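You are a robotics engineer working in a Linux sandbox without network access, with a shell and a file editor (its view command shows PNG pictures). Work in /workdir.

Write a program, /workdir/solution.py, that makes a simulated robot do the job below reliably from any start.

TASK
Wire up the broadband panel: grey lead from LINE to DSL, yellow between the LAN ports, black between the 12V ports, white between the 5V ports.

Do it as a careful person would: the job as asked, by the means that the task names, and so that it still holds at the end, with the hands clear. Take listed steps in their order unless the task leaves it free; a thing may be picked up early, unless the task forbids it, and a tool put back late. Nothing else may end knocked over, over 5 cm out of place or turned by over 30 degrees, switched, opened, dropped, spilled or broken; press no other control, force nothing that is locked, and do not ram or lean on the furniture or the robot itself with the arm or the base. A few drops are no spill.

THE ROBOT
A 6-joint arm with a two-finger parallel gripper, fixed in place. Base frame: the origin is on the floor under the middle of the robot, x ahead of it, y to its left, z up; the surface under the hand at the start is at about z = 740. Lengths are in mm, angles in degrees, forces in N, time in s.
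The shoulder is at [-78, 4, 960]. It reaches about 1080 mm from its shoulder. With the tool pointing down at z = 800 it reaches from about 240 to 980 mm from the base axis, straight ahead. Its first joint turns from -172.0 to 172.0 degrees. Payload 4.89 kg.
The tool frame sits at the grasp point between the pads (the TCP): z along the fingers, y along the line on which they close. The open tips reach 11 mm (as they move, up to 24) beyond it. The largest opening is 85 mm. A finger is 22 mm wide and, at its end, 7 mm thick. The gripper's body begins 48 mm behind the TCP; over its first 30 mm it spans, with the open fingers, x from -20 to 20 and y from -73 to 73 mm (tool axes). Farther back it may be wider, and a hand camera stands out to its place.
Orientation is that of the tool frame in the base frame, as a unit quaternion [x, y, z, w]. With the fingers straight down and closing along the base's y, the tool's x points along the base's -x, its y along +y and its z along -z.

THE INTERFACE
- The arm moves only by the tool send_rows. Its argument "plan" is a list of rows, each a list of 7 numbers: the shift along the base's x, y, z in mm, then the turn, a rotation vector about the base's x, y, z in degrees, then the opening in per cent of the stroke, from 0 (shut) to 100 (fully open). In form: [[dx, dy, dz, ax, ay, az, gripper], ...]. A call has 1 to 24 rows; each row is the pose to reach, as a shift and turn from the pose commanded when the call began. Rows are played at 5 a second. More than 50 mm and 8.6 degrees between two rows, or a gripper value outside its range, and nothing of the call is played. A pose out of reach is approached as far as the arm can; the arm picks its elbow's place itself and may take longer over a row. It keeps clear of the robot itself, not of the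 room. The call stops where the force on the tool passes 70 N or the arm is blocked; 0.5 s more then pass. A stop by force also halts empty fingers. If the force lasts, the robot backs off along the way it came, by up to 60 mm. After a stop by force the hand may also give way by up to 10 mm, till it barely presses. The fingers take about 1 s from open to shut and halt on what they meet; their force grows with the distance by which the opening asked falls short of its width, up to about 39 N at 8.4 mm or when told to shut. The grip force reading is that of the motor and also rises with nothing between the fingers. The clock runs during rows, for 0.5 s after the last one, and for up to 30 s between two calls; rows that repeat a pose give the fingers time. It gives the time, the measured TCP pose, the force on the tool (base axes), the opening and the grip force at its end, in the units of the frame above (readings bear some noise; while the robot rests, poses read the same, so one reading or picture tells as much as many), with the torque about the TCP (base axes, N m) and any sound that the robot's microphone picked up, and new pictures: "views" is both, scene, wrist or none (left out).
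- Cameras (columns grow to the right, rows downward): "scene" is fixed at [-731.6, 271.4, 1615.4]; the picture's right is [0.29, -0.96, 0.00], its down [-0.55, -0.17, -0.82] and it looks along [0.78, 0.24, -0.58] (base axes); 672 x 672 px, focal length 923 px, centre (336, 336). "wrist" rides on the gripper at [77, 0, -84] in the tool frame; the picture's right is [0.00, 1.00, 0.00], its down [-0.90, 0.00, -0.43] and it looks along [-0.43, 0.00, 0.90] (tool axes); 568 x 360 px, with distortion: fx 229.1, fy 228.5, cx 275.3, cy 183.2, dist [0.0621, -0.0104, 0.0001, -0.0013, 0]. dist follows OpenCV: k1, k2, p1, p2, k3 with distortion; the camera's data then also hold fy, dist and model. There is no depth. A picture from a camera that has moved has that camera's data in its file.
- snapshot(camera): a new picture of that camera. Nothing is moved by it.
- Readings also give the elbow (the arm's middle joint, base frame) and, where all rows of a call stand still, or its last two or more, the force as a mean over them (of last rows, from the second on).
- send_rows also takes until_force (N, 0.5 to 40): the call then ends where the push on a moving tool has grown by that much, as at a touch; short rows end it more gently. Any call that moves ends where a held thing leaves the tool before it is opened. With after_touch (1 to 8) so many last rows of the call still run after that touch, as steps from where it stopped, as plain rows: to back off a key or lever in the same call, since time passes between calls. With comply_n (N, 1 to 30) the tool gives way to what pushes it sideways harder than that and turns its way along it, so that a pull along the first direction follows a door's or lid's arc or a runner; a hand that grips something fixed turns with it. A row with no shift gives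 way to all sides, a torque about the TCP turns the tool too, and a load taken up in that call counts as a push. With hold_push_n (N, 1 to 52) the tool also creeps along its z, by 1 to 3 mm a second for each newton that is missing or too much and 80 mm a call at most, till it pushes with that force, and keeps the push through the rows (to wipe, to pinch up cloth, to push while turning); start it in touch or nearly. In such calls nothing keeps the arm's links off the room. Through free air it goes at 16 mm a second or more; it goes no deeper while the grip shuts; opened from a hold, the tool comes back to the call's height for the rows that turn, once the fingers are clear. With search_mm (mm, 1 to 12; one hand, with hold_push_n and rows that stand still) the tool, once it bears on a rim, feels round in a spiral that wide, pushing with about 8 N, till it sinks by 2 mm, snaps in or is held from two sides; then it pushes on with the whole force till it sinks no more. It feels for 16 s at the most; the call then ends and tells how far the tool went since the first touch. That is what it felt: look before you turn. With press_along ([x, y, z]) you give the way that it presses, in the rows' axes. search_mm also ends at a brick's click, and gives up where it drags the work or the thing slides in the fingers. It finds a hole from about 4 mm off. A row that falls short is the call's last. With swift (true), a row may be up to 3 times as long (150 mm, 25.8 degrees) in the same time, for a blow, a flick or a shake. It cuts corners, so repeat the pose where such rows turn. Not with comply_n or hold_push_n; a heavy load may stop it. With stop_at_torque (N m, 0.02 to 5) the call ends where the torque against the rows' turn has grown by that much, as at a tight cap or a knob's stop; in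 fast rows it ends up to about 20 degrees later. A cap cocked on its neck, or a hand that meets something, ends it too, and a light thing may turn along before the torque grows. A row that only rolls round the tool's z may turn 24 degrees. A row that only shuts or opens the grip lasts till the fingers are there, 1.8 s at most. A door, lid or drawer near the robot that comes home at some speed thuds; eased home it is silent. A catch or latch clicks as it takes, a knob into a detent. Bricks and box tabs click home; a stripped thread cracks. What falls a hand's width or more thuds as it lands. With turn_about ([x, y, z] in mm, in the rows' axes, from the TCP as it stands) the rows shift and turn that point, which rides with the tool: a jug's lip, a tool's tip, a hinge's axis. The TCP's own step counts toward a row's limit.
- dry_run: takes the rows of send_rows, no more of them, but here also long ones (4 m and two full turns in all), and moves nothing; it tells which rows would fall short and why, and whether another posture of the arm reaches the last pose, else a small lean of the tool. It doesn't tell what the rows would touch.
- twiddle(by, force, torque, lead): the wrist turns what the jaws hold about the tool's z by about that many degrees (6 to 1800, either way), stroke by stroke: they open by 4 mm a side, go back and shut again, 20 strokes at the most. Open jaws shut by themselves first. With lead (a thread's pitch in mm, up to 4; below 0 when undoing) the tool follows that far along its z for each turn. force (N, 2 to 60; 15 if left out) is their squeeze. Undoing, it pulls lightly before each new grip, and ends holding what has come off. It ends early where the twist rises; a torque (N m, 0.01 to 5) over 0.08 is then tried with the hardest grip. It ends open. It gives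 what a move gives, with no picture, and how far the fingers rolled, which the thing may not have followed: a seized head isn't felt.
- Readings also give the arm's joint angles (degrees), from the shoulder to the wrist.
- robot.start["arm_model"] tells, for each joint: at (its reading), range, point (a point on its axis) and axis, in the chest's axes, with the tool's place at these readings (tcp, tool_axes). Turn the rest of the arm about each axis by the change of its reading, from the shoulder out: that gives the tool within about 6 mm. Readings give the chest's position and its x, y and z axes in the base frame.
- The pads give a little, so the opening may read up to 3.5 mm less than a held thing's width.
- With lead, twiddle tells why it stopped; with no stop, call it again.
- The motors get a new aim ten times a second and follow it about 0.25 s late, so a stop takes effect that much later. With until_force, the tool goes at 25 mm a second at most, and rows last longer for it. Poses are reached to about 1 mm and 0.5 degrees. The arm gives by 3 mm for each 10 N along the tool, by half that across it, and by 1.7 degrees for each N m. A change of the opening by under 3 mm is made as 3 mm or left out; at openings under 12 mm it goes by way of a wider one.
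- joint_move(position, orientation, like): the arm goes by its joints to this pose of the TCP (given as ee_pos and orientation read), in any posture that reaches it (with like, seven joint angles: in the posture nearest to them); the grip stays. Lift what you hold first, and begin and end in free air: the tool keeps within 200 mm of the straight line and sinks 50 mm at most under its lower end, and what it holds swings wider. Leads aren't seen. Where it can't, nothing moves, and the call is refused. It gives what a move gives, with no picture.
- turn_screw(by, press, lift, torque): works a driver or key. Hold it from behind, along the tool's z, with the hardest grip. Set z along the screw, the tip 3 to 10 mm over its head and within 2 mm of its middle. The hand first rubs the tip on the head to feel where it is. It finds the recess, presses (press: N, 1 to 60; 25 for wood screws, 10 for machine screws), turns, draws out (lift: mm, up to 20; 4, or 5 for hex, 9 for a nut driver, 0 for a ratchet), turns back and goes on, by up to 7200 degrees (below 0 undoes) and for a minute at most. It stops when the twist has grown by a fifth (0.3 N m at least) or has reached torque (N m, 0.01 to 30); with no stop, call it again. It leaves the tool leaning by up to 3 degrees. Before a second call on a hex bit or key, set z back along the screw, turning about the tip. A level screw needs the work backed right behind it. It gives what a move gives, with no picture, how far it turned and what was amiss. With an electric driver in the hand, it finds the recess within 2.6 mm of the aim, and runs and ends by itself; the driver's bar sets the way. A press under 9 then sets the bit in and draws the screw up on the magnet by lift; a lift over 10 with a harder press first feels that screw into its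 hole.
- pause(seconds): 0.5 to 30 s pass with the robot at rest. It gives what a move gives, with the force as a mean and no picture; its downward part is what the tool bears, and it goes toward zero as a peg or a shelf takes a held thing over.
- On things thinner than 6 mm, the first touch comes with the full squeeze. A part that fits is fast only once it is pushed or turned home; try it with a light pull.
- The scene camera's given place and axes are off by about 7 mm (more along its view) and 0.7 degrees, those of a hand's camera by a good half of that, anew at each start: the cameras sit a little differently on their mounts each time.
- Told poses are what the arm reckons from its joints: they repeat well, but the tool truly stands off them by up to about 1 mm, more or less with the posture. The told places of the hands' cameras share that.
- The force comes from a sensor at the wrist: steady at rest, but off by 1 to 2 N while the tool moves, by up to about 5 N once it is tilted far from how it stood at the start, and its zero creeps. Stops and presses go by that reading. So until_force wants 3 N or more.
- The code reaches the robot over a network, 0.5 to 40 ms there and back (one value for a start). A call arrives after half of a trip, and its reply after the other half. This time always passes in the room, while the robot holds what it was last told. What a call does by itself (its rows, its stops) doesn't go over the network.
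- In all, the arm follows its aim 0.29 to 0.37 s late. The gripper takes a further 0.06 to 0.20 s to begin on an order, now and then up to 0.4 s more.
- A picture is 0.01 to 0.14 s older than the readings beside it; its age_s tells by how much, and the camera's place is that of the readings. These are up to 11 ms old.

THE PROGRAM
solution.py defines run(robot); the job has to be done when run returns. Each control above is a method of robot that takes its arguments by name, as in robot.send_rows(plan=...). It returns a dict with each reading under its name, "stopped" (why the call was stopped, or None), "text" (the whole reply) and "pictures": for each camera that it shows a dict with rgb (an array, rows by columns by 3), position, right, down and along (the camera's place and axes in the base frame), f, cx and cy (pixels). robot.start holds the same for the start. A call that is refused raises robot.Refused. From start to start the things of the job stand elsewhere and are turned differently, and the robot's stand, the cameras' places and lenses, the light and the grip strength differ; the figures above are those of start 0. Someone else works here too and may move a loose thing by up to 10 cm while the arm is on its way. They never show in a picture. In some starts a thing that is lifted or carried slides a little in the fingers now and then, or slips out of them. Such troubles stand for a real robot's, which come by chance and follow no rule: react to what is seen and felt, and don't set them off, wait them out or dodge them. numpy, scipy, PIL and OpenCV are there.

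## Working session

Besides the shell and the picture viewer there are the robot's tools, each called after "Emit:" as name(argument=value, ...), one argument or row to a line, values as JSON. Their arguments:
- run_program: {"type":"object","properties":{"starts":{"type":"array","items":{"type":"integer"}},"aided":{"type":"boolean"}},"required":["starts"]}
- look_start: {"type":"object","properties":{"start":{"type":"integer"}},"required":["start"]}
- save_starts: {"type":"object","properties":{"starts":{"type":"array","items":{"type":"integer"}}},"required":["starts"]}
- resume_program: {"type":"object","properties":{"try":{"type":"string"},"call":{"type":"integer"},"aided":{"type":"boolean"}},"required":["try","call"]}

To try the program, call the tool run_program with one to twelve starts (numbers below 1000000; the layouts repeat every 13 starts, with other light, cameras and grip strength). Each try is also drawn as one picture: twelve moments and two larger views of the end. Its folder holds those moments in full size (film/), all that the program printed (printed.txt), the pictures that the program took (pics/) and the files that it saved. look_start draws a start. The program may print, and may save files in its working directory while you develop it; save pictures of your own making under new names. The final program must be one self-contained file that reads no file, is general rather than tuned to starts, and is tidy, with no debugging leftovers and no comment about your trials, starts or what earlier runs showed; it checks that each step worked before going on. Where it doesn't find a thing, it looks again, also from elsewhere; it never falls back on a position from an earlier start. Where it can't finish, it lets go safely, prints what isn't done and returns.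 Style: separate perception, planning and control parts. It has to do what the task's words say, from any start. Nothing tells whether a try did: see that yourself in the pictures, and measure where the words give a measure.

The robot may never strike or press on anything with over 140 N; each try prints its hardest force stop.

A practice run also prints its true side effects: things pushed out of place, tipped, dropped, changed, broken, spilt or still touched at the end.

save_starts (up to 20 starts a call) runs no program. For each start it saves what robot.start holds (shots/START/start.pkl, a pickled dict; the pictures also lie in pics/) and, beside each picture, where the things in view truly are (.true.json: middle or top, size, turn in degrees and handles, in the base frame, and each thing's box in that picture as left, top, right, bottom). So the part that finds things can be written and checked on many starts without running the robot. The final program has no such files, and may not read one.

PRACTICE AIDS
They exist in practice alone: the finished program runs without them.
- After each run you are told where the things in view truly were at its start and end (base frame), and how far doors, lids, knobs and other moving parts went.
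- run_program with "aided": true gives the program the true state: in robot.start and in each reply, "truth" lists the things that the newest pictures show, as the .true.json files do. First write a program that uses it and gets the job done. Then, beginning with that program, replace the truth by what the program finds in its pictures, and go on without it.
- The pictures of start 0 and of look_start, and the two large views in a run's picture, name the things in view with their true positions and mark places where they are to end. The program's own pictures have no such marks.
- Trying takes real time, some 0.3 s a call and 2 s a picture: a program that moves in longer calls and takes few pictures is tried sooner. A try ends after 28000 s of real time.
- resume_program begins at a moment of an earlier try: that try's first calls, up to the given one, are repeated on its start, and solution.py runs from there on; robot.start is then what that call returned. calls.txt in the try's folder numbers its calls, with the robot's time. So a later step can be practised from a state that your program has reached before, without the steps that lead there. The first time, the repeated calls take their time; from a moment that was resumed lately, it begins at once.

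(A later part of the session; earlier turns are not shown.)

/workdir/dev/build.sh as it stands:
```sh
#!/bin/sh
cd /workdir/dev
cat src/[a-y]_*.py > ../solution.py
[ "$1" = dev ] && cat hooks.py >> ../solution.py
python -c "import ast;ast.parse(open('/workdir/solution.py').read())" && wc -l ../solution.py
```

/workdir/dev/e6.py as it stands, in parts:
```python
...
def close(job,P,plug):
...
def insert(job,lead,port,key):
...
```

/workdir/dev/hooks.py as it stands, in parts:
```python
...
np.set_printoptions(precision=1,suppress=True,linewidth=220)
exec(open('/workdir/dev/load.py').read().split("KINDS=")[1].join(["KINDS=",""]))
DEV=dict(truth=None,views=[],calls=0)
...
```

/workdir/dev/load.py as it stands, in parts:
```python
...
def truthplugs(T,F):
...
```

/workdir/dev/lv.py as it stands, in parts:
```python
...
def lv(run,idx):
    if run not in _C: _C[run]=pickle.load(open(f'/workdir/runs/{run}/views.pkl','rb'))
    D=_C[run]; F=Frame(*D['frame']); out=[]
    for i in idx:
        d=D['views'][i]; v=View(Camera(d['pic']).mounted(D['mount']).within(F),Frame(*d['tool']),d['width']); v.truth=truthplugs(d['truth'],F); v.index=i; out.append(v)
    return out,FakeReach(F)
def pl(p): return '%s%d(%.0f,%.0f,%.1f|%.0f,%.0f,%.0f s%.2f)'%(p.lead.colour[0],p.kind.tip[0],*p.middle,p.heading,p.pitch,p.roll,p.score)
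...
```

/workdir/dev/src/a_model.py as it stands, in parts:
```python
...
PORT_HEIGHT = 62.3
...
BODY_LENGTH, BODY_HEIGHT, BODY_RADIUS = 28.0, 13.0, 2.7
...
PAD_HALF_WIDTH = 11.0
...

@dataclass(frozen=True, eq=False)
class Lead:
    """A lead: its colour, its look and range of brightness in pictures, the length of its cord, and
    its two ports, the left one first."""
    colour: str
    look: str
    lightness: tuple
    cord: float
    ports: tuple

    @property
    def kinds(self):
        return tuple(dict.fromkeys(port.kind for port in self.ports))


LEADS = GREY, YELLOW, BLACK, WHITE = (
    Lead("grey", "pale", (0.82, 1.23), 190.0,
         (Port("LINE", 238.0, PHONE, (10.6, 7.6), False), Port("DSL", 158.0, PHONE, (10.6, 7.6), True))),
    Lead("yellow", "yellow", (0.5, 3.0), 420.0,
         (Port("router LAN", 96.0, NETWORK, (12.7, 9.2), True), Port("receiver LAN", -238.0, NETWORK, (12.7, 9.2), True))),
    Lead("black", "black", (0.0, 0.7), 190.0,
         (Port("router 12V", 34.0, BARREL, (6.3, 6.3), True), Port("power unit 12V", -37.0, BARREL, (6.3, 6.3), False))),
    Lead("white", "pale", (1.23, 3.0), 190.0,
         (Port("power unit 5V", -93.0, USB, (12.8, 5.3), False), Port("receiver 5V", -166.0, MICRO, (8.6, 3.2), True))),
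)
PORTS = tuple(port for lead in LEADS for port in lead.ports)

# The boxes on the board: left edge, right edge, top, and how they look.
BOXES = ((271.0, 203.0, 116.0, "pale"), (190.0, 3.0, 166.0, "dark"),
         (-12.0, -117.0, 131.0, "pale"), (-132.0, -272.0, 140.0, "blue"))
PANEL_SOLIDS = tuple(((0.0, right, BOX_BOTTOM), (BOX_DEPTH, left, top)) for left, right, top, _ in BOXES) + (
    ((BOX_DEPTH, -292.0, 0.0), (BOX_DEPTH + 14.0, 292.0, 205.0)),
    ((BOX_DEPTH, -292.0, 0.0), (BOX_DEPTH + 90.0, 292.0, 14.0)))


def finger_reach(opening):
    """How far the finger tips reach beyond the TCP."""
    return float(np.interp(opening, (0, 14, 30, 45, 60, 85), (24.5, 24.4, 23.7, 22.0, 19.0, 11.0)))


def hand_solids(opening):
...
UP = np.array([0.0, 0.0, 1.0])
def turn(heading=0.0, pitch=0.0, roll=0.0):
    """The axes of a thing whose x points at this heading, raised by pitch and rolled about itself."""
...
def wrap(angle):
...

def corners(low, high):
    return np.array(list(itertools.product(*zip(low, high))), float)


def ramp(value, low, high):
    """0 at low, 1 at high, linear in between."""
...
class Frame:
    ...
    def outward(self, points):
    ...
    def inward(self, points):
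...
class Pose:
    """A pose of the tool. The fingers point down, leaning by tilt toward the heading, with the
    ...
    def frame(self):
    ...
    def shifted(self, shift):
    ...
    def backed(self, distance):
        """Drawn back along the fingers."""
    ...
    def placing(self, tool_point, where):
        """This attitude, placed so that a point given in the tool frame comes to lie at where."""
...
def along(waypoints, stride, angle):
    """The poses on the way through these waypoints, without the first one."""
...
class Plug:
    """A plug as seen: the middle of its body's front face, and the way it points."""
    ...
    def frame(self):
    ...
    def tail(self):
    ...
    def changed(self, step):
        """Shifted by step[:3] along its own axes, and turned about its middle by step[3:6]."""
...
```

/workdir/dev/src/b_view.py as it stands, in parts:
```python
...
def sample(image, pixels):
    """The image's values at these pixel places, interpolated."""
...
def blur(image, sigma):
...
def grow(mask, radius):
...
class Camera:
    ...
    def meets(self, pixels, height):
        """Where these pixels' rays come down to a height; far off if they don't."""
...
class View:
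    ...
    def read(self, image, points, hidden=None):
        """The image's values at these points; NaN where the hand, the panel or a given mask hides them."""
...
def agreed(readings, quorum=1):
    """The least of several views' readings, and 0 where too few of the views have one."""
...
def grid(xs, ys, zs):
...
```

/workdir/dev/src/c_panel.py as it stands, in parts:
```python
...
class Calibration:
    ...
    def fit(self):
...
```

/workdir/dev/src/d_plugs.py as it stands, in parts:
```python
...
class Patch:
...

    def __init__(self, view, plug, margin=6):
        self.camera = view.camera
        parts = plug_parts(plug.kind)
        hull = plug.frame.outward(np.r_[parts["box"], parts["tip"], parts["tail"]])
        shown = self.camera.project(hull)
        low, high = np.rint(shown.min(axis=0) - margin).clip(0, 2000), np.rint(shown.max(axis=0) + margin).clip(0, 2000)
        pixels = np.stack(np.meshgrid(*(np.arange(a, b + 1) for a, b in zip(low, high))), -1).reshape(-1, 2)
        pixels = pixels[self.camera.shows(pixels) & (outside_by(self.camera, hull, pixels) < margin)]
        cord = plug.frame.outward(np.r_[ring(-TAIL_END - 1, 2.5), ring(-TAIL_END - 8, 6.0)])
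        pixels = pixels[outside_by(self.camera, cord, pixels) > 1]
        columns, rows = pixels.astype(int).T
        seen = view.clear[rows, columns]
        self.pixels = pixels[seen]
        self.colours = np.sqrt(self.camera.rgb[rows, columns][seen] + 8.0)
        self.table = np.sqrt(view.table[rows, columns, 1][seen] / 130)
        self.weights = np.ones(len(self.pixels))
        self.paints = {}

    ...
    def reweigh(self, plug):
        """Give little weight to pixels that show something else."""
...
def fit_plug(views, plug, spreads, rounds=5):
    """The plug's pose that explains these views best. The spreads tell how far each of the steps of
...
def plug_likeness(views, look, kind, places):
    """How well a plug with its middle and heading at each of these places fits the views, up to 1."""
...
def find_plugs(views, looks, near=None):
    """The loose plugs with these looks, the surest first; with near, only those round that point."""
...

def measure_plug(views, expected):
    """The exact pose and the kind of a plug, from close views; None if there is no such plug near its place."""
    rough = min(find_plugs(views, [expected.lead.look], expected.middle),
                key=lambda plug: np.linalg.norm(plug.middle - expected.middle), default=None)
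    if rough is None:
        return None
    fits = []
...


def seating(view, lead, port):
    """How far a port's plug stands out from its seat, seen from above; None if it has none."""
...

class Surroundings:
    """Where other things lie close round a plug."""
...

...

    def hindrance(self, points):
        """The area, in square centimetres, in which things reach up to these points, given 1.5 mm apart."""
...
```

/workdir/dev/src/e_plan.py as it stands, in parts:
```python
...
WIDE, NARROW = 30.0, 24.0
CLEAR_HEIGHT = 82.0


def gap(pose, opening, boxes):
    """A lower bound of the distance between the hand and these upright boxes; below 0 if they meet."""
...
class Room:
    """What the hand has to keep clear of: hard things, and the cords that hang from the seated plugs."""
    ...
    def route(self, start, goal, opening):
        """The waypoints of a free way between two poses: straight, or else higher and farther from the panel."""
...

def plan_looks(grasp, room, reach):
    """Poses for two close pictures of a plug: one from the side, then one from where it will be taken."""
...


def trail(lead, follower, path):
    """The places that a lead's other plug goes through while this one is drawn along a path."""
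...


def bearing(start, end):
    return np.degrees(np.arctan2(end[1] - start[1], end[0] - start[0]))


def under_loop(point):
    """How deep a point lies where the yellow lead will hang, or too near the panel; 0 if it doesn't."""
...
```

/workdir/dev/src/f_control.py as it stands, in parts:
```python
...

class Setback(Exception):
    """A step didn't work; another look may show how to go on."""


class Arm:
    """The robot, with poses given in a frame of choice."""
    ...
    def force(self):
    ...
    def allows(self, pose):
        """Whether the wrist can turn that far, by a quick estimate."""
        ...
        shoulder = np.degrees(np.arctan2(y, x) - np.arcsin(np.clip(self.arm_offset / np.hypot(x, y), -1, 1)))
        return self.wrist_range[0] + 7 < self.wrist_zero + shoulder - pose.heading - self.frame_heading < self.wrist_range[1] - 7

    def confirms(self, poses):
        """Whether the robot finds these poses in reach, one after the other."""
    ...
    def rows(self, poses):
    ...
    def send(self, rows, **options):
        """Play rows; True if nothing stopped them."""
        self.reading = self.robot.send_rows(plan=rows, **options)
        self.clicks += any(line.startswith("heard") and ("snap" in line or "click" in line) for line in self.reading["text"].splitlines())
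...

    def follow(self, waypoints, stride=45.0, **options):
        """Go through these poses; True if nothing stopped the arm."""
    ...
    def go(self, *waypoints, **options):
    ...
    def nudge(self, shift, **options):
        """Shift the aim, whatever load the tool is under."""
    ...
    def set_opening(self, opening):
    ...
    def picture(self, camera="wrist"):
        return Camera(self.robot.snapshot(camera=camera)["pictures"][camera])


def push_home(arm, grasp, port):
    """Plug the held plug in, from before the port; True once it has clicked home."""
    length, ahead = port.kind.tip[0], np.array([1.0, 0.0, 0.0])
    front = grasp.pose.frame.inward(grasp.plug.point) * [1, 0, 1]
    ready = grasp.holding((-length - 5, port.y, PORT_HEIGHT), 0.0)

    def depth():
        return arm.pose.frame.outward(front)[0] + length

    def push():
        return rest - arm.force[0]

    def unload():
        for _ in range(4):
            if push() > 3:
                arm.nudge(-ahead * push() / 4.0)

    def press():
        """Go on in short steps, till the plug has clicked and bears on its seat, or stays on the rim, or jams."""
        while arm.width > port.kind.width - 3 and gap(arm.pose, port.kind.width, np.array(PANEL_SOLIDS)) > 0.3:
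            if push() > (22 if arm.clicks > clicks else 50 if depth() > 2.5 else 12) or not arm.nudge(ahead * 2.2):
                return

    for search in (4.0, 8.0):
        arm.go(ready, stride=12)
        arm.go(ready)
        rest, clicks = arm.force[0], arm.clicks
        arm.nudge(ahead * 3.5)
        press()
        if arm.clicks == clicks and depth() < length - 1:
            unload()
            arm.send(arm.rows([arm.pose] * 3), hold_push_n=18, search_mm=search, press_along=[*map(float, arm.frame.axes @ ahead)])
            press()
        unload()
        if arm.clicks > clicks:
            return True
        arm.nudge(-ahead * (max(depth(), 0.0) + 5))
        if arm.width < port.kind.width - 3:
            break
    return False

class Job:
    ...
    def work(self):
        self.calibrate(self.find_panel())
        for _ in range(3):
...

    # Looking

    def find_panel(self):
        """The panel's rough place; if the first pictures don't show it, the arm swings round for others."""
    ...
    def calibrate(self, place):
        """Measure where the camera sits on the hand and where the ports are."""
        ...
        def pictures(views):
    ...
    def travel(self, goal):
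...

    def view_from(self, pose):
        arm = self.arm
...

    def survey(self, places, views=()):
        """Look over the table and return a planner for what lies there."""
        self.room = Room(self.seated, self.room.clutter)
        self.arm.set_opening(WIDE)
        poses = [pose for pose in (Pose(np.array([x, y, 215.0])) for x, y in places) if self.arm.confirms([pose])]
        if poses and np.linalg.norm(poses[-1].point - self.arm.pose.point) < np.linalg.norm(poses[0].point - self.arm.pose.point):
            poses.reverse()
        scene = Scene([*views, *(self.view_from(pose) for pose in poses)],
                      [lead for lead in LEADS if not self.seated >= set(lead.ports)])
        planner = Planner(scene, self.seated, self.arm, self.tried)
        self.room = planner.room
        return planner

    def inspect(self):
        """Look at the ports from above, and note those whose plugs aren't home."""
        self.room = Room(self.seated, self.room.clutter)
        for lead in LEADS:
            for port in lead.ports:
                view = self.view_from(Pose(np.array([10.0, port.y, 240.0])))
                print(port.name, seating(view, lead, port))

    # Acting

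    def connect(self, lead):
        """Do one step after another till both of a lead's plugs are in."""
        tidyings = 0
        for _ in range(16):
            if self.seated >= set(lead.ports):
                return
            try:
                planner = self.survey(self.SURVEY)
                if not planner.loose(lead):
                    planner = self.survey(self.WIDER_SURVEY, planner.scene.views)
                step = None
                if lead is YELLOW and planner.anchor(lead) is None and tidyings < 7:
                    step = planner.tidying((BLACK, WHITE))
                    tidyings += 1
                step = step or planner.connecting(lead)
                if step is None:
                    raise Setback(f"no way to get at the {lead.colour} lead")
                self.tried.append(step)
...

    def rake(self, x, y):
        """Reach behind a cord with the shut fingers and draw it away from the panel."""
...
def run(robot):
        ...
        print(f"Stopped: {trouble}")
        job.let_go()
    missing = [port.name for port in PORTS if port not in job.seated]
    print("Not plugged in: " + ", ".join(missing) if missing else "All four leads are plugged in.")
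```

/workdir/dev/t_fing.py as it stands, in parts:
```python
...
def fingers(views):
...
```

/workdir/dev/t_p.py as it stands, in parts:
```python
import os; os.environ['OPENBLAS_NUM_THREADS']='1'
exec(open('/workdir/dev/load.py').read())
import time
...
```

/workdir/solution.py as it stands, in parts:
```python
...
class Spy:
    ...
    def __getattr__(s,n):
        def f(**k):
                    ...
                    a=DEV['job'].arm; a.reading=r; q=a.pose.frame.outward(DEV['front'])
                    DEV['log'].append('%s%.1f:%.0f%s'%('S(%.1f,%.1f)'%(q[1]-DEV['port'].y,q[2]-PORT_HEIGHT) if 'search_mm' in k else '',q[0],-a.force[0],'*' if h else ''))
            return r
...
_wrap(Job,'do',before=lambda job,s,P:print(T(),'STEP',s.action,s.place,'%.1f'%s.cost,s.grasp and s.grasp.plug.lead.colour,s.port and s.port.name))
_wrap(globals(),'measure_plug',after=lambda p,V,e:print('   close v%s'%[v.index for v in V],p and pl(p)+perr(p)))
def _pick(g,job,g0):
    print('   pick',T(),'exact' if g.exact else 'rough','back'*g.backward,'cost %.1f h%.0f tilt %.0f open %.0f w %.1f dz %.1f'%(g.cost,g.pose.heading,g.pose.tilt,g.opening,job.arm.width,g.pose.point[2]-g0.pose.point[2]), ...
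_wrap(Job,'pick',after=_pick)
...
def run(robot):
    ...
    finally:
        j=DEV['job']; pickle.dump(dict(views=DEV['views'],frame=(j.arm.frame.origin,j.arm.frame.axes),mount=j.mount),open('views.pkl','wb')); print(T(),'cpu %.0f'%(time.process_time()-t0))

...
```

View /tmp/m.png

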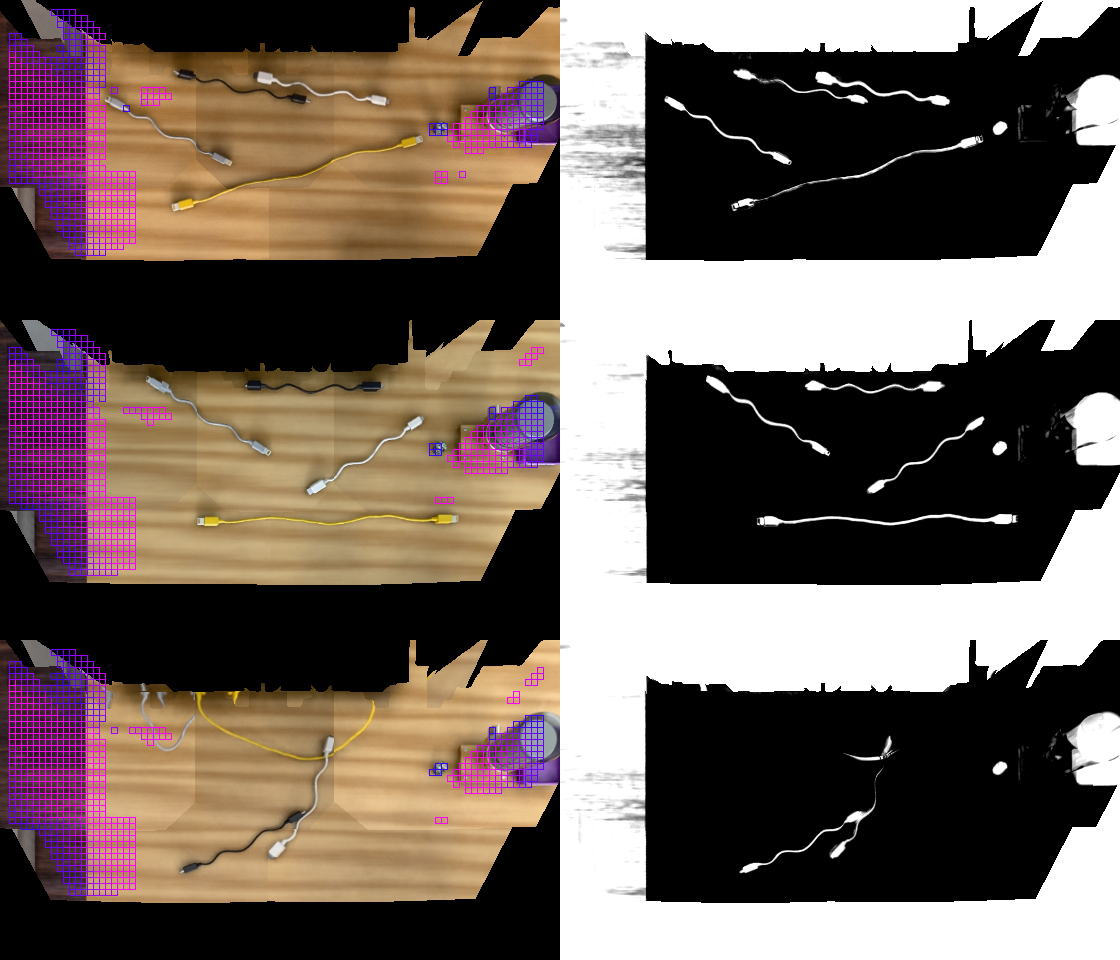

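```bash
cd /workdir/dev; cat > /tmp/a.py <<'E'
import sys; sys.path.insert(0,'/workdir/dev')
from lv import *
import time
for run in ('008_start1','008_start4'):
    n=len(pickle.load(open(f'/workdir/runs/{run}/views.pkl','rb'))['views'])
    V,R=lv(run,range(n-8,n))
    for k,v in enumerate(V):
        o=[]
        for lead in LEADS:
            for port in lead.ports:
                if abs(port.y-v.camera.centre[1])>100: continue
                g=seating(v,lead,port)
                if g is None: o.append('%s None'%port.name); continue
                p,_=fit_plug([v],Plug(lead,port.kind,np.array([-g,port.y,PORT_HEIGHT]),0.0),(6,1,0,3,0,0))
                o.append('%s %.1f->%.1f'%(port.name,g,-p.point[0]))
        print(k,o)
# roll
for run,pairs in (('008_start4',(220,242,249,263,282,289,865,872,879,886,206)),('008_start1',(5,19,26,45,73,80,87)),('011_start12',(10,24,26))):
  for i in pairs:
    V,R=lv(run,(i,i+1)); c=V[1].camera.meets([[276,180]],7)[0]
    t=min(V[1].truth,key=lambda t:np.linalg.norm(t.middle-c))
    rough=min(find_plugs(V,[t.lead.look],t.middle),key=lambda p:np.linalg.norm(p.middle-t.middle))
    o=[]; t0=time.time()
    for kind in t.lead.kinds:
        for roll in (0,45,90,-45):
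            p,P=fit_plug(V,replace(rough,kind=kind,roll=roll),(5,5,5,15,15,25),7)
            o.append('%d:%d>%d %.3f'%(kind.tip[0],roll,p.roll,np.mean([q.reweigh(p) for q in P])))
    print(run,i,pl(t)[:3],' | '.join(o),'%.1fs'%(time.time()-t0))
E
python /tmp/a.py
```

```text
0 ['LINE 0.5->-1.0', 'DSL 1.5->-0.7']
1 ['LINE 0.5->-0.7', 'DSL 0.0->-1.2', 'router LAN 0.2->-1.2']
2 ['DSL 1.0->-0.3', 'router LAN 3.0->-0.8', 'router 12V 0.2->-0.7']
3 ['receiver LAN 2.8->-1.0', 'receiver 5V None']
4 ['router LAN 2.5->-0.7', 'router 12V 0.0->-0.9', 'power unit 12V 0.5->-0.9']
5 ['router 12V 0.8->-0.6', 'power unit 12V 0.2->-0.6', 'power unit 5V 2.0->-0.2']
6 ['power unit 12V 0.5->-0.7', 'power unit 5V 2.0->-0.0', 'receiver 5V None']
7 ['receiver LAN 2.0->-0.7', 'power unit 5V 1.0->0.2', 'receiver 5V None']
0 ['LINE 1.5->-0.9', 'DSL None']
1 ['LINE 1.8->-0.7', 'DSL None', 'router LAN 3.0->-0.6']
2 ['DSL None', 'router LAN 3.2->-0.6', 'router 12V -2.0->-1.1']
3 ['receiver LAN 2.0->-0.8', 'receiver 5V None']
4 ['router LAN 0.5->-0.9', 'router 12V 0.2->-1.2', 'power unit 12V -0.2->-1.2']
5 ['router 12V -2.0->-1.5', 'power unit 12V -2.0->-1.1', 'power unit 5V 1.5->-0.4']
6 ['power unit 12V -1.5->-0.6', 'power unit 5V 3.2->0.2', 'receiver 5V None']
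7 ['receiver LAN 1.0->-0.5', 'power unit 5V 3.0->-0.0', 'receiver 5V None']
008_start4 220 w9( 9:0>3 0.686 | 9:45>63 1.001 | 9:90>90 1.121 | 9:-45>-30 1.024 | 6:0>13 0.917 | 6:45>57 0.994 | 6:90>78 1.110 | 6:-45>-27 0.961 2.5s
008_start4 242 w6( 9:0>-18 0.813 | 9:45>67 0.895 | 9:90>80 0.821 | 9:-45>-18 0.946 | 6:0>-9 0.826 | 6:45>78 0.744 | 6:90>79 0.744 | 6:-45>-7 0.830 2.6s
008_start4 249 w6( 9:0>-20 0.767 | 9:45>75 0.812 | 9:90>78 0.800 | 9:-45>-21 0.932 | 6:0>-11 0.814 | 6:45>75 0.721 | 6:90>76 0.722 | 6:-45>-14 0.828 2.2s
008_start4 263 w6( 9:0>-20 0.779 | 9:45>76 0.783 | 9:90>78 0.786 | 9:-45>-21 0.928 | 6:0>-9 0.825 | 6:45>76 0.738 | 6:90>76 0.742 | 6:-45>-12 0.829 2.2s
008_start4 282 w6( 9:0>-26 0.783 | 9:45>76 0.746 | 9:90>78 0.745 | 9:-45>-25 0.911 | 6:0>-18 0.819 | 6:45>74 0.739 | 6:90>74 0.740 | 6:-45>-18 0.818 2.3s
008_start4 289 w6( 9:0>-26 0.844 | 9:45>77 0.803 | 9:90>78 0.806 | 9:-45>-26 0.934 | 6:0>-14 0.861 | 6:45>74 0.778 | 6:90>74 0.779 | 6:-45>-19 0.846 3.5s
008_start4 865 w6( 9:0>7 0.789 | 9:45>17 0.812 | 9:90>96 0.806 | 9:-45>-80 0.763 | 6:0>8 0.693 | 6:45>9 0.690 | 6:90>95 0.712 | 6:-45>-83 0.687 4.0s
008_start4 872 w6( 9:0>-7 0.916 | 9:45>25 0.872 | 9:90>88 0.838 | 9:-45>-76 0.883 | 6:0>1 0.730 | 6:45>84 0.797 | 6:90>86 0.759 | 6:-45>-88 0.762 2.5s
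008_start4 879 w6( 9:0>2 0.791 | 9:45>83 0.858 | 9:90>88 0.810 | 9:-45>-15 0.858 | 6:0>2 0.696 | 6:45>87 0.755 | 6:90>89 0.744 | 6:-45>-89 0.693 2.2s
008_start4 886 w6( 9:0>4 0.740 | 9:45>19 0.735 | 9:90>93 0.748 | 9:-45>-85 0.693 | 6:0>6 0.642 | 6:45>7 0.642 | 6:90>93 0.662 | 6:-45>-86 0.612 2.2s
008_start4 206 b10 10:0>0 0.725 | 10:45>81 0.749 | 10:90>89 0.748 | 10:-45>0 0.722 1.2s
008_start1 5 g11 11:0>-5 0.613 | 11:45>-3 0.613 | 11:90>90 0.699 | 11:-45>-81 0.695 1.6s
008_start1 19 g11 11:0>3 0.974 | 11:45>3 1.008 | 11:90>90 1.150 | 11:-45>3 0.952 1.5s
008_start1 26 w9( 9:0>0 0.614 | 9:45>1 0.619 | 9:90>108 0.717 | 9:-45>-70 0.712 | 6:0>9 0.772 | 6:45>10 0.758 | 6:90>109 0.844 | 6:-45>-71 0.836 2.8s
008_start1 45 y13 13:0>3 0.542 | 13:45>4 0.542 | 13:90>102 0.860 | 13:-45>-10 0.698 1.3s
008_start1 73 w9( 9:0>0 0.518 | 9:45>0 0.518 | 9:90>107 0.696 | 9:-45>-70 0.685 | 6:0>9 0.690 | 6:45>10 0.687 | 6:90>109 0.750 | 6:-45>-68 0.734 2.6s
008_start1 80 w6( 9:0>5 0.993 | 9:45>9 0.984 | 9:90>91 0.939 | 9:-45>-24 1.174 | 6:0>2 0.764 | 6:45>56 1.090 | 6:90>88 0.850 | 6:-45>1 0.763 2.6s
008_start1 87 w6( 9:0>21 0.872 | 9:45>22 1.011 | 9:90>103 0.983 | 9:-45>-75 0.945 | 6:0>18 0.771 | 6:45>19 0.772 | 6:90>105 0.862 | 6:-45>-75 0.848 2.2s
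011_start12 10 g11 11:0>-3 0.974 | 11:45>84 0.986 | 11:90>84 0.985 | 11:-45>-4 0.978 1.2s
011_start12 24 w6( 9:0>-16 0.901 | 9:45>46 1.102 | 9:90>85 0.860 | 9:-45>-21 0.883 | 6:0>-4 0.799 | 6:45>20 0.925 | 6:90>91 0.819 | 6:-45>-38 1.027 2.2s
011_start12 26 w9( 9:0>-2 0.685 | 9:45>76 0.790 | 9:90>78 0.798 | 9:-45>-1 0.687 | 6:0>-7 0.803 | 6:45>76 0.894 | 6:90>80 0.902 | 6:-45>-8 0.804 2.4s
```

```bash
cd /workdir/dev; cp -r src src_v1; python - <<'E'
import re
p='src/a_model.py'; s=open(p).read()
s=s.replace('''the length of its cord, and
    its two ports, the left one first."""''','''the distance between its plugs'
    middles when it lies straight, and its two ports, the left one first."""''').replace("    cord: float\n","    span: float\n")
s=s.replace(", 190.0,\n",", 232.0,\n").replace(", 420.0,\n",", 460.0,\n")
s=s.replace('''        return tuple(dict.fromkeys(port.kind for port in self.ports))
''','''        return tuple(dict.fromkeys(port.kind for port in self.ports))

    def side(self, port):
        """1 if its other port lies to the left of this one, -1 if to the right."""
        return -1 if port is self.ports[0] else 1
''')
s=s.replace('''def corners(low, high):''','''def bearing(start, end):
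    return np.degrees(np.arctan2(end[1] - start[1], end[0] - start[0]))


def corners(low, high):''')
open(p,'w').write(s)

p='src/d_plugs.py'; s=open(p).read()
a=s.index('def measure_plug'); b=s.index('class Surroundings')
s=s[:a]+'''def measure_plug(views, expected, kinds):
    """The exact pose of a plug and which of these kinds it is, from close views; None if it isn't there."""
    lead = expected.lead
    rough = min(find_plugs(views, [lead.look], expected.middle),
                key=lambda plug: np.linalg.norm(plug.middle - expected.middle), default=None)
    if rough is None or rough.lead is not lead or rough.score < 0.72:
        return None
    fits = [fit_plug(views, replace(rough, kind=kind), (5, 5, 5, 15, 15, 10), 7) for kind in kinds]
    plug, patches = min(fits, key=lambda fit: sum(patch.reweigh(fit[0]) for patch in fit[1]))
    if len(patches) < 2 or np.linalg.norm(plug.middle - expected.middle) > 15:
        return None
    lies_flat = abs(plug.pitch) < 2 and plug.middle[2] < 8
    return plug.changed(np.array([0, 0, 0, 0, -plug.pitch * lies_flat, 0]))


def plug_in_port(lead, port, standout):
    return Plug(lead, port.kind, np.array([-standout, port.y, PORT_HEIGHT]), 0.0)


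def measure_standout(view, lead, port):
    """How far a port's plug stands out from its seat, seen from above; None if the port has no plug."""
    standouts = np.arange(-1, 14, 0.5)
    places = np.c_[-standouts - BODY_LENGTH / 2, np.tile([port.y, PORT_HEIGHT, 0.0], (len(standouts), 1))]
    scores = plug_likeness([view], lead.look, port.kind, places)
    if scores.max() < 0.45:
        return None
    plug, _ = fit_plug([view], plug_in_port(lead, port, standouts[scores.argmax()]), (6, 1, 0, 3, 0, 0))
    return -float(plug.point[0])


class Scene:
    """What a round of pictures from above shows: the table, the loose plugs and other things that stand about."""
    CELL, CORNER = 3.0, np.array([-520.0, -640.0])

    def __init__(self, views, leads):
        self.views = views
        self.cells = grid(np.arange(self.CORNER[0], 90, self.CELL), np.arange(self.CORNER[1], 520, self.CELL), 0)[:, :, 0]
        littered = [self.littered(self.cells + height * UP) for height in (2.5, 9.0, 16.0)]
        self.bare = ~np.any(littered, axis=0)
        self.table = self.find_table(~littered[0])
        self.plugs = [plug for plug in find_plugs(views, sorted({lead.look for lead in leads}))
                      if plug.lead in leads and plug.middle[0] < 70 and abs(plug.middle[1]) < 480]
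        self.clutter = self.find_clutter()

    def littered(self, points):
        """Whether something other than the bare table is at these points; unseen points count as taken."""
        readings = np.array([view.read(view.looks["any"], points) for view in self.views])
        return ~np.isfinite(readings).any(axis=0) | (agreed(readings) > 0.25)

    def find_table(self, bare):
        """For each cell, how far it lies within the outline of the table as far as that was seen."""
        outline = np.zeros(bare.shape, np.uint8)
        broad = np.argwhere(~grow(~bare, 5))[:, ::-1].astype(np.int32)
        if len(broad):
            cv2.fillConvexPoly(outline, cv2.convexHull(broad), 1)
        return self.depth_in(grow(outline, 5))

    def depth_in(self, mask):
        return cv2.distanceTransform(mask.astype(np.uint8), cv2.DIST_L2, 5) * self.CELL

    def at(self, chart, points):
        """The values that a chart of the cells has at these points."""
        return sample(chart.astype(np.float32), ((np.asarray(points)[..., :2] - self.CORNER) / self.CELL)[..., ::-1])

    def find_clutter(self):
        """Columns, as boxes, that hold whatever stands on the table thicker than a cord and taller than a plug."""
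        cell, levels = 12.0, np.array([24.0, 50.0, 80.0, 110.0, 140.0])
        points = grid(np.arange(-480, 90, cell), np.arange(-600, 500, cell), levels)
        taken = np.zeros(points.shape[:3], bool)
        for part, radius, quorum in ((np.s_[:, :, :1], 4, 2), (np.s_[:, :, 1:], 12, 1)):
            thick = [grow(~grow(view.clear & (blur(view.looks["any"], 1.0) < 0.4), radius) & view.clear, radius + 2)
                     for view in self.views]
            taken[part] = agreed([view.read(mask, points[part]) for view, mask in zip(self.views, thick)], quorum) > 0.5
        feet = points[:, :, 0] * [1, 1, 0]
        taken[(self.at(self.table, feet) < 32) | (feet[..., 0] > -50) & (abs(feet[..., 1]) < 310)] = False
        for plug in (plug for plug in self.plugs if plug.score > 0.75):
            taken[np.linalg.norm(feet - plug.middle, axis=-1) < 28, 0] = False
        heights = (taken * levels).max(axis=2) * grow(taken[:, :, 0], 4)
        feet, heights = feet[heights > 0], heights[heights > 0, None]
        return np.stack([feet - [cell / 2, cell / 2, 0], feet + [cell / 2, cell / 2, 14] + heights * UP], axis=1)

    def plugs_of(self, lead, anchor=None):
        """A lead's loose plugs: the one within its length of the port that holds it, or else up to two."""
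        plugs = [plug for plug in self.plugs if plug.lead is lead]
        found = [] if anchor else plugs[:1]
        for root in [plug_in_port(lead, anchor, 0.0)] if anchor else found[:]:
            found += [plug for plug in plugs if 0 < np.linalg.norm(plug.middle - root.middle) < lead.span + 30][:1]
        return found

    def cord_of(self, lead):
        """The cells that have a lead's look and lie within its length of its plugs."""
        readings = [view.read(view.looks[lead.look], self.cells + 2.5 * UP) for view in self.views]
        detour = sum(np.linalg.norm(self.cells - plug.middle, axis=-1) for plug in self.plugs_of(lead))
        return (agreed(readings) > 0.45) & (detour < lead.span + 45) & ((self.table > 8) | (self.cells[..., 0] > -30))

    def crowding(self, lead):
        """For each cell, how close anything but this lead lies to it, from 0 to 1."""
        return ramp(self.depth_in(self.bare | grow(self.cord_of(lead), 5)), 34, 8)

    @cached_property
    def hazard(self):
        """For each cell, how close the table's edge or a standing thing is, from 0 to 1."""
        free = np.ones(self.bare.shape, bool)
        free[tuple(np.rint((self.clutter.mean(axis=1)[:, :2] - self.CORNER) / self.CELL).astype(int).T)] = False
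        edge = ramp(self.table, 55, 20) * (self.cells[..., 0] < -70)
        return np.maximum(edge, ramp(self.depth_in(free), 85, 35))


'''+s[b:]
open(p,'w').write(s)

p='src/e_plan.py'; s=open(p).read()
head=s[:s.index('@dataclass(frozen=True, eq=False)\nclass Grasp')]
head=head.replace("CLEAR_HEIGHT = 82.0\n","CLEAR_HEIGHT = 82.0\nHANG_OFFSET = 75.0\nSTANDOUT_LIMIT = 1.5\n")
head=head.rstrip()+'''

    def way(self, start, poses, opening):
        """The waypoints of a free way from a pose through these others."""
        return [pose for a, b in zip([start, *poses], poses) for pose in self.route(a, b, opening)[1:]]


'''
looks=s[s.index('def plan_looks'):s.index('def trail')]
body='''@dataclass(frozen=True, eq=False)
class Grasp:
    """A way to take a plug. Exact ones allow plugging it in; the others only laying it elsewhere.
    In a backward one the camera is on the side of the plug's tip."""
    plug: Plug
    pose: Pose
    opening: float
    backward: bool
    exact: bool
    cost: float

    @property
    def approach(self):
        return self.pose.backed((CLEAR_HEIGHT + 27 - self.pose.point[2]) / np.cos(np.radians(self.pose.tilt)))

    @property
    def heading(self):
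        """The plug's heading once it is held, counted through the wrist's turn."""
        return self.pose.heading - np.sign(self.pose.heading) * 180 * self.backward

    def held(self, point):
        """Where a point on the plug's axis is in the tool frame, once the fingers have centred it."""
        return self.pose.frame.inward(point) * [1, 0, 1]

    def holding(self, middle, heading, roll=0.0):
        """The tool's pose that holds the plug level, with its middle at this point."""
        sign = -1 if self.backward else 1
        attitude = Pose(self.pose.point, heading + self.pose.heading - self.heading,
                        self.pose.tilt - sign * self.plug.pitch, sign * roll)
        return attitude.placing(self.held(self.plug.middle), middle)


def finger_ends(plug):
    """The two corners at the end of the pads, in the tool frame, when they hold this plug."""
    return np.array([[side * PAD_HALF_WIDTH, 0, finger_reach(plug.kind.width)] for side in (-1, 1)])


def grasp_pose(plug, heading, tilt, back, aside=0.0):
    """The pose that has the pads down at the plug's underside, and this far back from its front."""
    upright, pose = replace(plug, roll=0.0).frame, Pose(np.zeros(3), heading, tilt)
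    ends = finger_ends(plug) @ pose.frame.axes.T @ upright.axes
    return pose.shifted(upright.outward([-back - ends[:, 0].max(), aside, 1 - BODY_HEIGHT / 2 - ends[:, 2].min()]))


def grasp_options(plug, surroundings, exact):
    """Ways to set the fingers round a plug, with costs for a poor hold and for things under the fingers."""
    ends, upright = finger_ends(plug), replace(plug, roll=0.0).frame
    leans, twists, backs = (((20, 13, 28), (0, -10, 10), (5.5, 8.5)) if exact
                            else ((18, 4, 32), (0, -16, 16), (4, -4, 11)))
    for backward, lean, twist, back, floor, (opening, aside) in itertools.product(
            (False,) if exact else (False, True), leans, twists, backs, (1.0, 5.5),
            ((WIDE, 0), (NARROW, 0), (WIDE, -4.5), (WIDE, 4.5))):
        tilt = np.clip(lean + (-plug.pitch if backward else plug.pitch), -5, 38)
        pose = grasp_pose(plug, wrap(plug.heading + twist + 180 * backward), tilt, back, aside)
        pose = pose.shifted(UP * max(0.0, floor - pose.frame.outward(ends)[:, 2].min()))
        depth = BODY_HEIGHT / 2 - upright.inward(pose.frame.outward(ends.mean(axis=0)))[2]
        across = np.arange(0.75 - opening / 2 - 8, opening / 2 + 8, 1.5)
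        swept = pose.frame.outward(grid(np.arange(-12, 12.1, 1.5), across, ends[0, 2]).reshape(-1, 3))
        swept = swept[abs(upright.inward(swept)[:, 1]) > plug.kind.width / 2]
        cost = (0.04 * abs(lean - leans[0]) + 0.06 * abs(twist) + 0.12 * abs(back - backs[0]) + 0.1 * abs(aside)
                + 0.3 * (opening == NARROW) + 0.5 * backward + (0.7 if exact else 0.4) * max(0.0, 8 - depth)
                + 14 * surroundings.hindrance(swept))
        if depth > 3.5 and cost < 16 and (not exact or 11 < tilt - plug.pitch < 42):
            yield Grasp(plug, pose, opening, backward, exact, cost)


def curl_cost(lead, anchor, heading):
    """The cost of bringing a lead's second plug round from the wrong side, which leaves a curl in the cord."""
    return lead.span / 80 * (anchor is not None and heading * lead.side(anchor) < -110)


def plan_grasp(plug, surroundings, room, reach, exact, anchor):
    """The best grasp for which there is room, or None. The anchor is the port that holds the lead, if any."""
    options = []
    for grasp in grasp_options(plug, surroundings, exact):
        for pose in (replace(grasp.pose, heading=grasp.pose.heading + turns) for turns in (0, -360, 360)):
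            if reach.allows(pose):
                options.append(replace(grasp, pose=pose, cost=grasp.cost + exact * curl_cost(plug.lead, anchor, pose.heading)))

    def clearance(grasp, boxes):
        return min(gap(pose, grasp.opening, boxes) for pose in along([grasp.approach, grasp.pose], 15, 90))

    free = (grasp for grasp in sorted(options, key=lambda grasp: grasp.cost)
            if gap(grasp.pose, grasp.opening, room.hard) > 4 and clearance(grasp, room.hard) > 4)
    for grasp in itertools.islice(free, 6):
        if reach.confirms([grasp.approach, grasp.pose]):
            return replace(grasp, cost=grasp.cost + 2 * (clearance(grasp, room.loops) < 0))
    return None


'''+looks+'''def under_loop(points):
    """How deep points lie where the yellow lead will hang, or too near the panel; 0 if they don't."""
    x, y = points[..., 0], points[..., 1] - np.mean([port.y for port in YELLOW.ports])
    return np.maximum(190 * (1 - np.hypot(x / 190, y / 225)), x + 120).clip(0, None)


def outlays(lead, anchor, scene, reach):
    """Where a lead's free plug may lie while this port holds the other: (cost, middle, heading), the best first."""
    crowding, side, options = scene.crowding(lead), lead.side(anchor), []
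    widest = 15 + lead.span / 9
    for angle in range(-70, 71, 10):
        way = turn(angle)[:, 0]
        middle = np.array([-BODY_LENGTH / 2, anchor.y, BODY_HEIGHT / 2]) - 0.94 * lead.span * way
        patch = middle + np.array([25 * way, [0, 0, 0], [-22, 0, 0], [-45, 0, 0]])
        heading = 180 * side + 1.25 * angle
        if not reach.allows(Pose(middle, heading - 4 * side)):
            heading -= 360 * side
        cost = (2 * scene.at(crowding, patch).sum() + 20 * scene.at(scene.hazard, patch).max() + max(0.0, abs(angle) - widest) / 3
                + abs(angle + side * (widest - 15)) / 40 + curl_cost(lead, anchor, heading))
        options.append((float(cost), middle, heading))
    return sorted(options, key=lambda option: option[0])


def parkings(lead, scene):
    """Where a loose lead may be laid out straight: (cost, the held plug's middle, heading), the best first."""
    places = grid(np.arange(-360, -139, 20), np.arange(-300, 301, 20), np.arange(-120, 121, 15)).reshape(-1, 3)
    ways = np.c_[np.cos(np.radians(places[:, 2])), np.sin(np.radians(places[:, 2]))]
    stations = np.r_[-25, np.linspace(0, lead.span, 13), lead.span + 25]
    weights = np.interp(abs(stations - lead.span / 2), (lead.span / 2 - 40, lead.span / 2), (0.5, 1.5))
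    points = places[:, None, :2] - ways[:, None] * stations[:, None]
    costs = (scene.at(scene.crowding(lead), points) @ weights + 20 * scene.at(scene.hazard, points).max(axis=1)
             + under_loop(points + [15, 0]).max(axis=1) / 6 + abs(points.mean(axis=1) - [-240, 0]).sum(axis=1) / 400)
    if lead is WHITE:
        costs += 2 * ramp(np.linalg.norm(points - [-BLACK.span, 0], axis=-1).min(axis=1), 130, 70)
    return [(costs[index], np.r_[places[index, :2], BODY_HEIGHT / 2], places[index, 2]) for index in np.argsort(costs)[:60]]


class Carriage:
    """The poses through which a held plug is carried. A loose lead is lifted till it hangs clear and is
    laid out from above, so that it drags nothing along; an anchored one is led round within its length."""

    def __init__(self, grasp, scene, room, reach, anchor):
        self.grasp, self.scene, self.room, self.reach, self.anchor = grasp, scene, room, reach, anchor
        self.lead = grasp.plug.lead

    def hanging(self, point, heading, roll=0.0):
        """The pose from which the other plug hangs above a point."""
        return self.grasp.holding((*(point[:2] + HANG_OFFSET * turn(heading)[:2, 0]), self.lead.span + 35), heading, roll)

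    def tethered(self, point, heading):
        """The pose high above a point, or as much nearer to the anchor as the cord needs."""
        root, height = plug_in_port(self.lead, self.anchor, 0.0).middle, 0.48 * self.lead.span
        way = (point - root)[:2]
        most = np.sqrt((0.9 * self.lead.span) ** 2 - (height - PORT_HEIGHT) ** 2)
        return self.grasp.holding((*(root[:2] + way * min(1.0, most / np.linalg.norm(way))), height), heading)

    def rise(self, start, heading, far):
        """Up from where the plug is, while the other plug lies at far."""
        if self.anchor:
            return [self.tethered(start, heading)]
        top = self.hanging(np.clip(far[:2], (-320, -190), (-200, 220)), heading)
        low = self.grasp.holding(start, heading)
        return [low.shifted((top.point - low.point) * [0.35, 0.35, 0.6]), top]

    def arc(self, far, end, heading, roll=0.0):
        """Down round the point where the hanging plug touches the table, till the held one is at end."""
        way = (end - far)[:2]
        radius, first = np.hypot(np.linalg.norm(way), end[2]), heading + wrap(bearing(far, end) - heading)
        angles = np.linspace(np.arccos(HANG_OFFSET / radius), np.arcsin(end[2] / radius), 5)
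        return [self.hanging(far, first, roll)] + [
            self.grasp.holding((*(far[:2] + way * radius * np.cos(angle) / np.linalg.norm(way)), radius * np.sin(angle)),
                               first + share * (heading - first), roll)
            for angle, share in zip(angles, (0, 0, 0.15, 0.5, 1))]

    def feasible(self, poses):
        return (all(self.reach.allows(pose) and gap(pose, WIDE, self.room.hard) > 5 for pose in poses)
                and self.reach.confirms([self.grasp.approach, poses[0], poses[-1]]))

    def to_port(self, port):
        """The poses that end before a port, and where the other plug will lie; or None."""
        end = np.array([-59.0, port.y, CLEAR_HEIGHT])
        if self.anchor:
            return [self.tethered(end - [25, 0, 0], 0.0), self.grasp.holding(end, 0.0)], None
        fars = (middle - [45, 0, 0] for _, middle, _ in outlays(self.lead, port, self.scene, self.reach)[:6])
        return next(((self.arc(far, end, 0.0), far) for far in fars if self.feasible(self.arc(far, end, 0.0))), None)

    def to_table(self, roll=0.0):
        """The poses that end with the plug on the table, or just above it if it is to be rolled; or None."""
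        places = outlays(self.lead, self.anchor, self.scene, self.reach) if self.anchor else parkings(self.lead, self.scene)
        for _, middle, heading in places:
            end = middle + UP * (18 if roll else 1)
            if self.anchor:
                heading = self.grasp.heading + wrap(heading - self.grasp.heading)
                ways = ([self.tethered(end, turned), self.grasp.holding(end + 20 * UP, turned, roll), self.grasp.holding(end, turned, roll)]
                        for turned in (heading, 0.85 * heading))
            else:
                arc = self.arc(middle - self.lead.span * turn(heading)[:, 0], end + 20 * UP, heading, roll)
                ways = [[*arc, self.grasp.holding(end, heading, roll)]]
            for poses in filter(self.feasible, ways):
                return poses
        return None


def rake_pose(x, y, z):
    """The pose that has the lowest edge of the shut fingers at this point."""
    return Pose(np.zeros(3), 0.0, 40.0).placing([PAD_HALF_WIDTH, 0, finger_reach(0)], (x, y, z))


def rake_options(points, room, target):
    """Places where the shut fingers can reach behind the cord at these points to draw it out, with their costs."""
    for y in np.arange(-380, 330, 10):
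        strip = points[abs(points[:, 1] - y) < 12, 0]
        if len(strip) < 5 or strip.max() < -200:
            continue
        cord = np.percentile(strip, 90)
        x = next((x for x in np.arange(cord + 14, cord - 8, -2) if gap(rake_pose(x, y, 0), 0, room.hard) > 3), None)
        if x is not None and min(gap(rake_pose(x - back, y, 0), 0, room.hard) for back in range(20, 160, 20)) > 3:
            off = abs(np.hypot(*(target.tail[:2] - (cord, y))) - 90) / 30 if target else -cord / 30
            yield np.array([x, y]), off + 0.5 * max(0.0, cord + 5 - x) + 4 * (gap(rake_pose(x - 40, y, 0), 0, room.loops) < 0)


@dataclass(frozen=True, eq=False)
class Step:
    """Something to do next, at a place: "plug in", "shift", "rake", or "replug" a plug that is in a port."""
    action: str
    place: np.ndarray
    cost: float
    grasp: Grasp = None
    port: Port = None


class Planner:
    """Chooses the next step for a scene. Seated tells, for each port with a plug, how far that stands out."""

    def __init__(self, scene, seated, reach, tried):
        self.scene, self.seated, self.reach, self.tried = scene, seated, reach, tried
        self.room = Room(seated, scene.clutter)

    def anchor(self, lead):
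        return next((port for port in lead.ports if port in self.seated), None)

    def free_ports(self, lead):
        return [port for port in lead.ports if port not in self.seated]

    def loose(self, lead):
        return self.scene.plugs_of(lead, self.anchor(lead)) if self.free_ports(lead) else []

    def far_end(self, plug):
        """Where a lead's other plug is, or would be if the lead lay straight."""
        others = [other.middle for other in self.loose(plug.lead) if np.linalg.norm(other.middle - plug.middle) > 25]
        return others[0] if others else plug.middle - plug.lead.span * turn(plug.heading)[:, 0]

    def grasp(self, plug, exact, views=()):
        """The best grasp for a plug; with views, these are close ones and the plug's pose is exact."""
        surroundings = Surroundings([*self.scene.views, *views], plug, 1.0 if views else 2.5)
        return plan_grasp(plug, surroundings, self.room, self.reach, exact, self.anchor(plug.lead))

    def carriage(self, grasp):
        return Carriage(grasp, self.scene, self.room, self.reach, self.anchor(grasp.plug.lead))

    def step(self, action, place, cost, **details):
        """A step, made dearer by each earlier one of its kind at this place."""
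        repeats = sum(action == step.action and np.linalg.norm(place[:2] - step.place[:2]) < 20 for step in self.tried)
        return Step(action, place, cost + 7 * repeats, **details)

    def plugging(self, lead):
        ports = self.free_ports(lead)[:1 if lead is GREY else 2]
        extras = [0.0 if self.anchor(lead) else 0.5 * outlays(lead, port, self.scene, self.reach)[0][0] for port in ports]
        for plug in self.loose(lead):
            grasp = self.grasp(plug, True)
            for port, extra in zip(ports, extras):
                if grasp and (port.kind == plug.kind or len(ports) == 1):
                    cost = grasp.cost + min(extra, 3.0) + 20 * max(0.0, 0.78 - plug.score)
                    yield self.step("plug in", plug.middle, cost, grasp=grasp, port=port)

    def replugging(self, lead, port, cost):
        plug = plug_in_port(lead, port, max(0.0, self.seated[port]))
        grasp = Grasp(plug, grasp_pose(plug, 0.0, 20.0, 5.5), WIDE, False, True, 0.0)
        return self.step("replug", plug.middle, cost, grasp=grasp, port=port)

    def freeing(self, lead, extra):
        """Steps that bring a lead to a better place."""
        plugs = self.loose(lead)
        for plug in plugs:
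            grasp = self.grasp(plug, False)
            if grasp:
                yield self.step("shift", plug.middle, extra + 0.7 * grasp.cost + 20 * max(0.0, 0.78 - plug.score), grasp=grasp)
        target = max(plugs, key=lambda plug: plug.middle[0], default=None)
        for place, cost in rake_options(self.scene.cells[self.scene.cord_of(lead)], self.room, target):
            yield self.step("rake", place, extra + 6 + cost + 10 * (place[0] < -80))

    def touches(self, lead, points, distance):
        """Whether a lead's cord comes this near to any of the points."""
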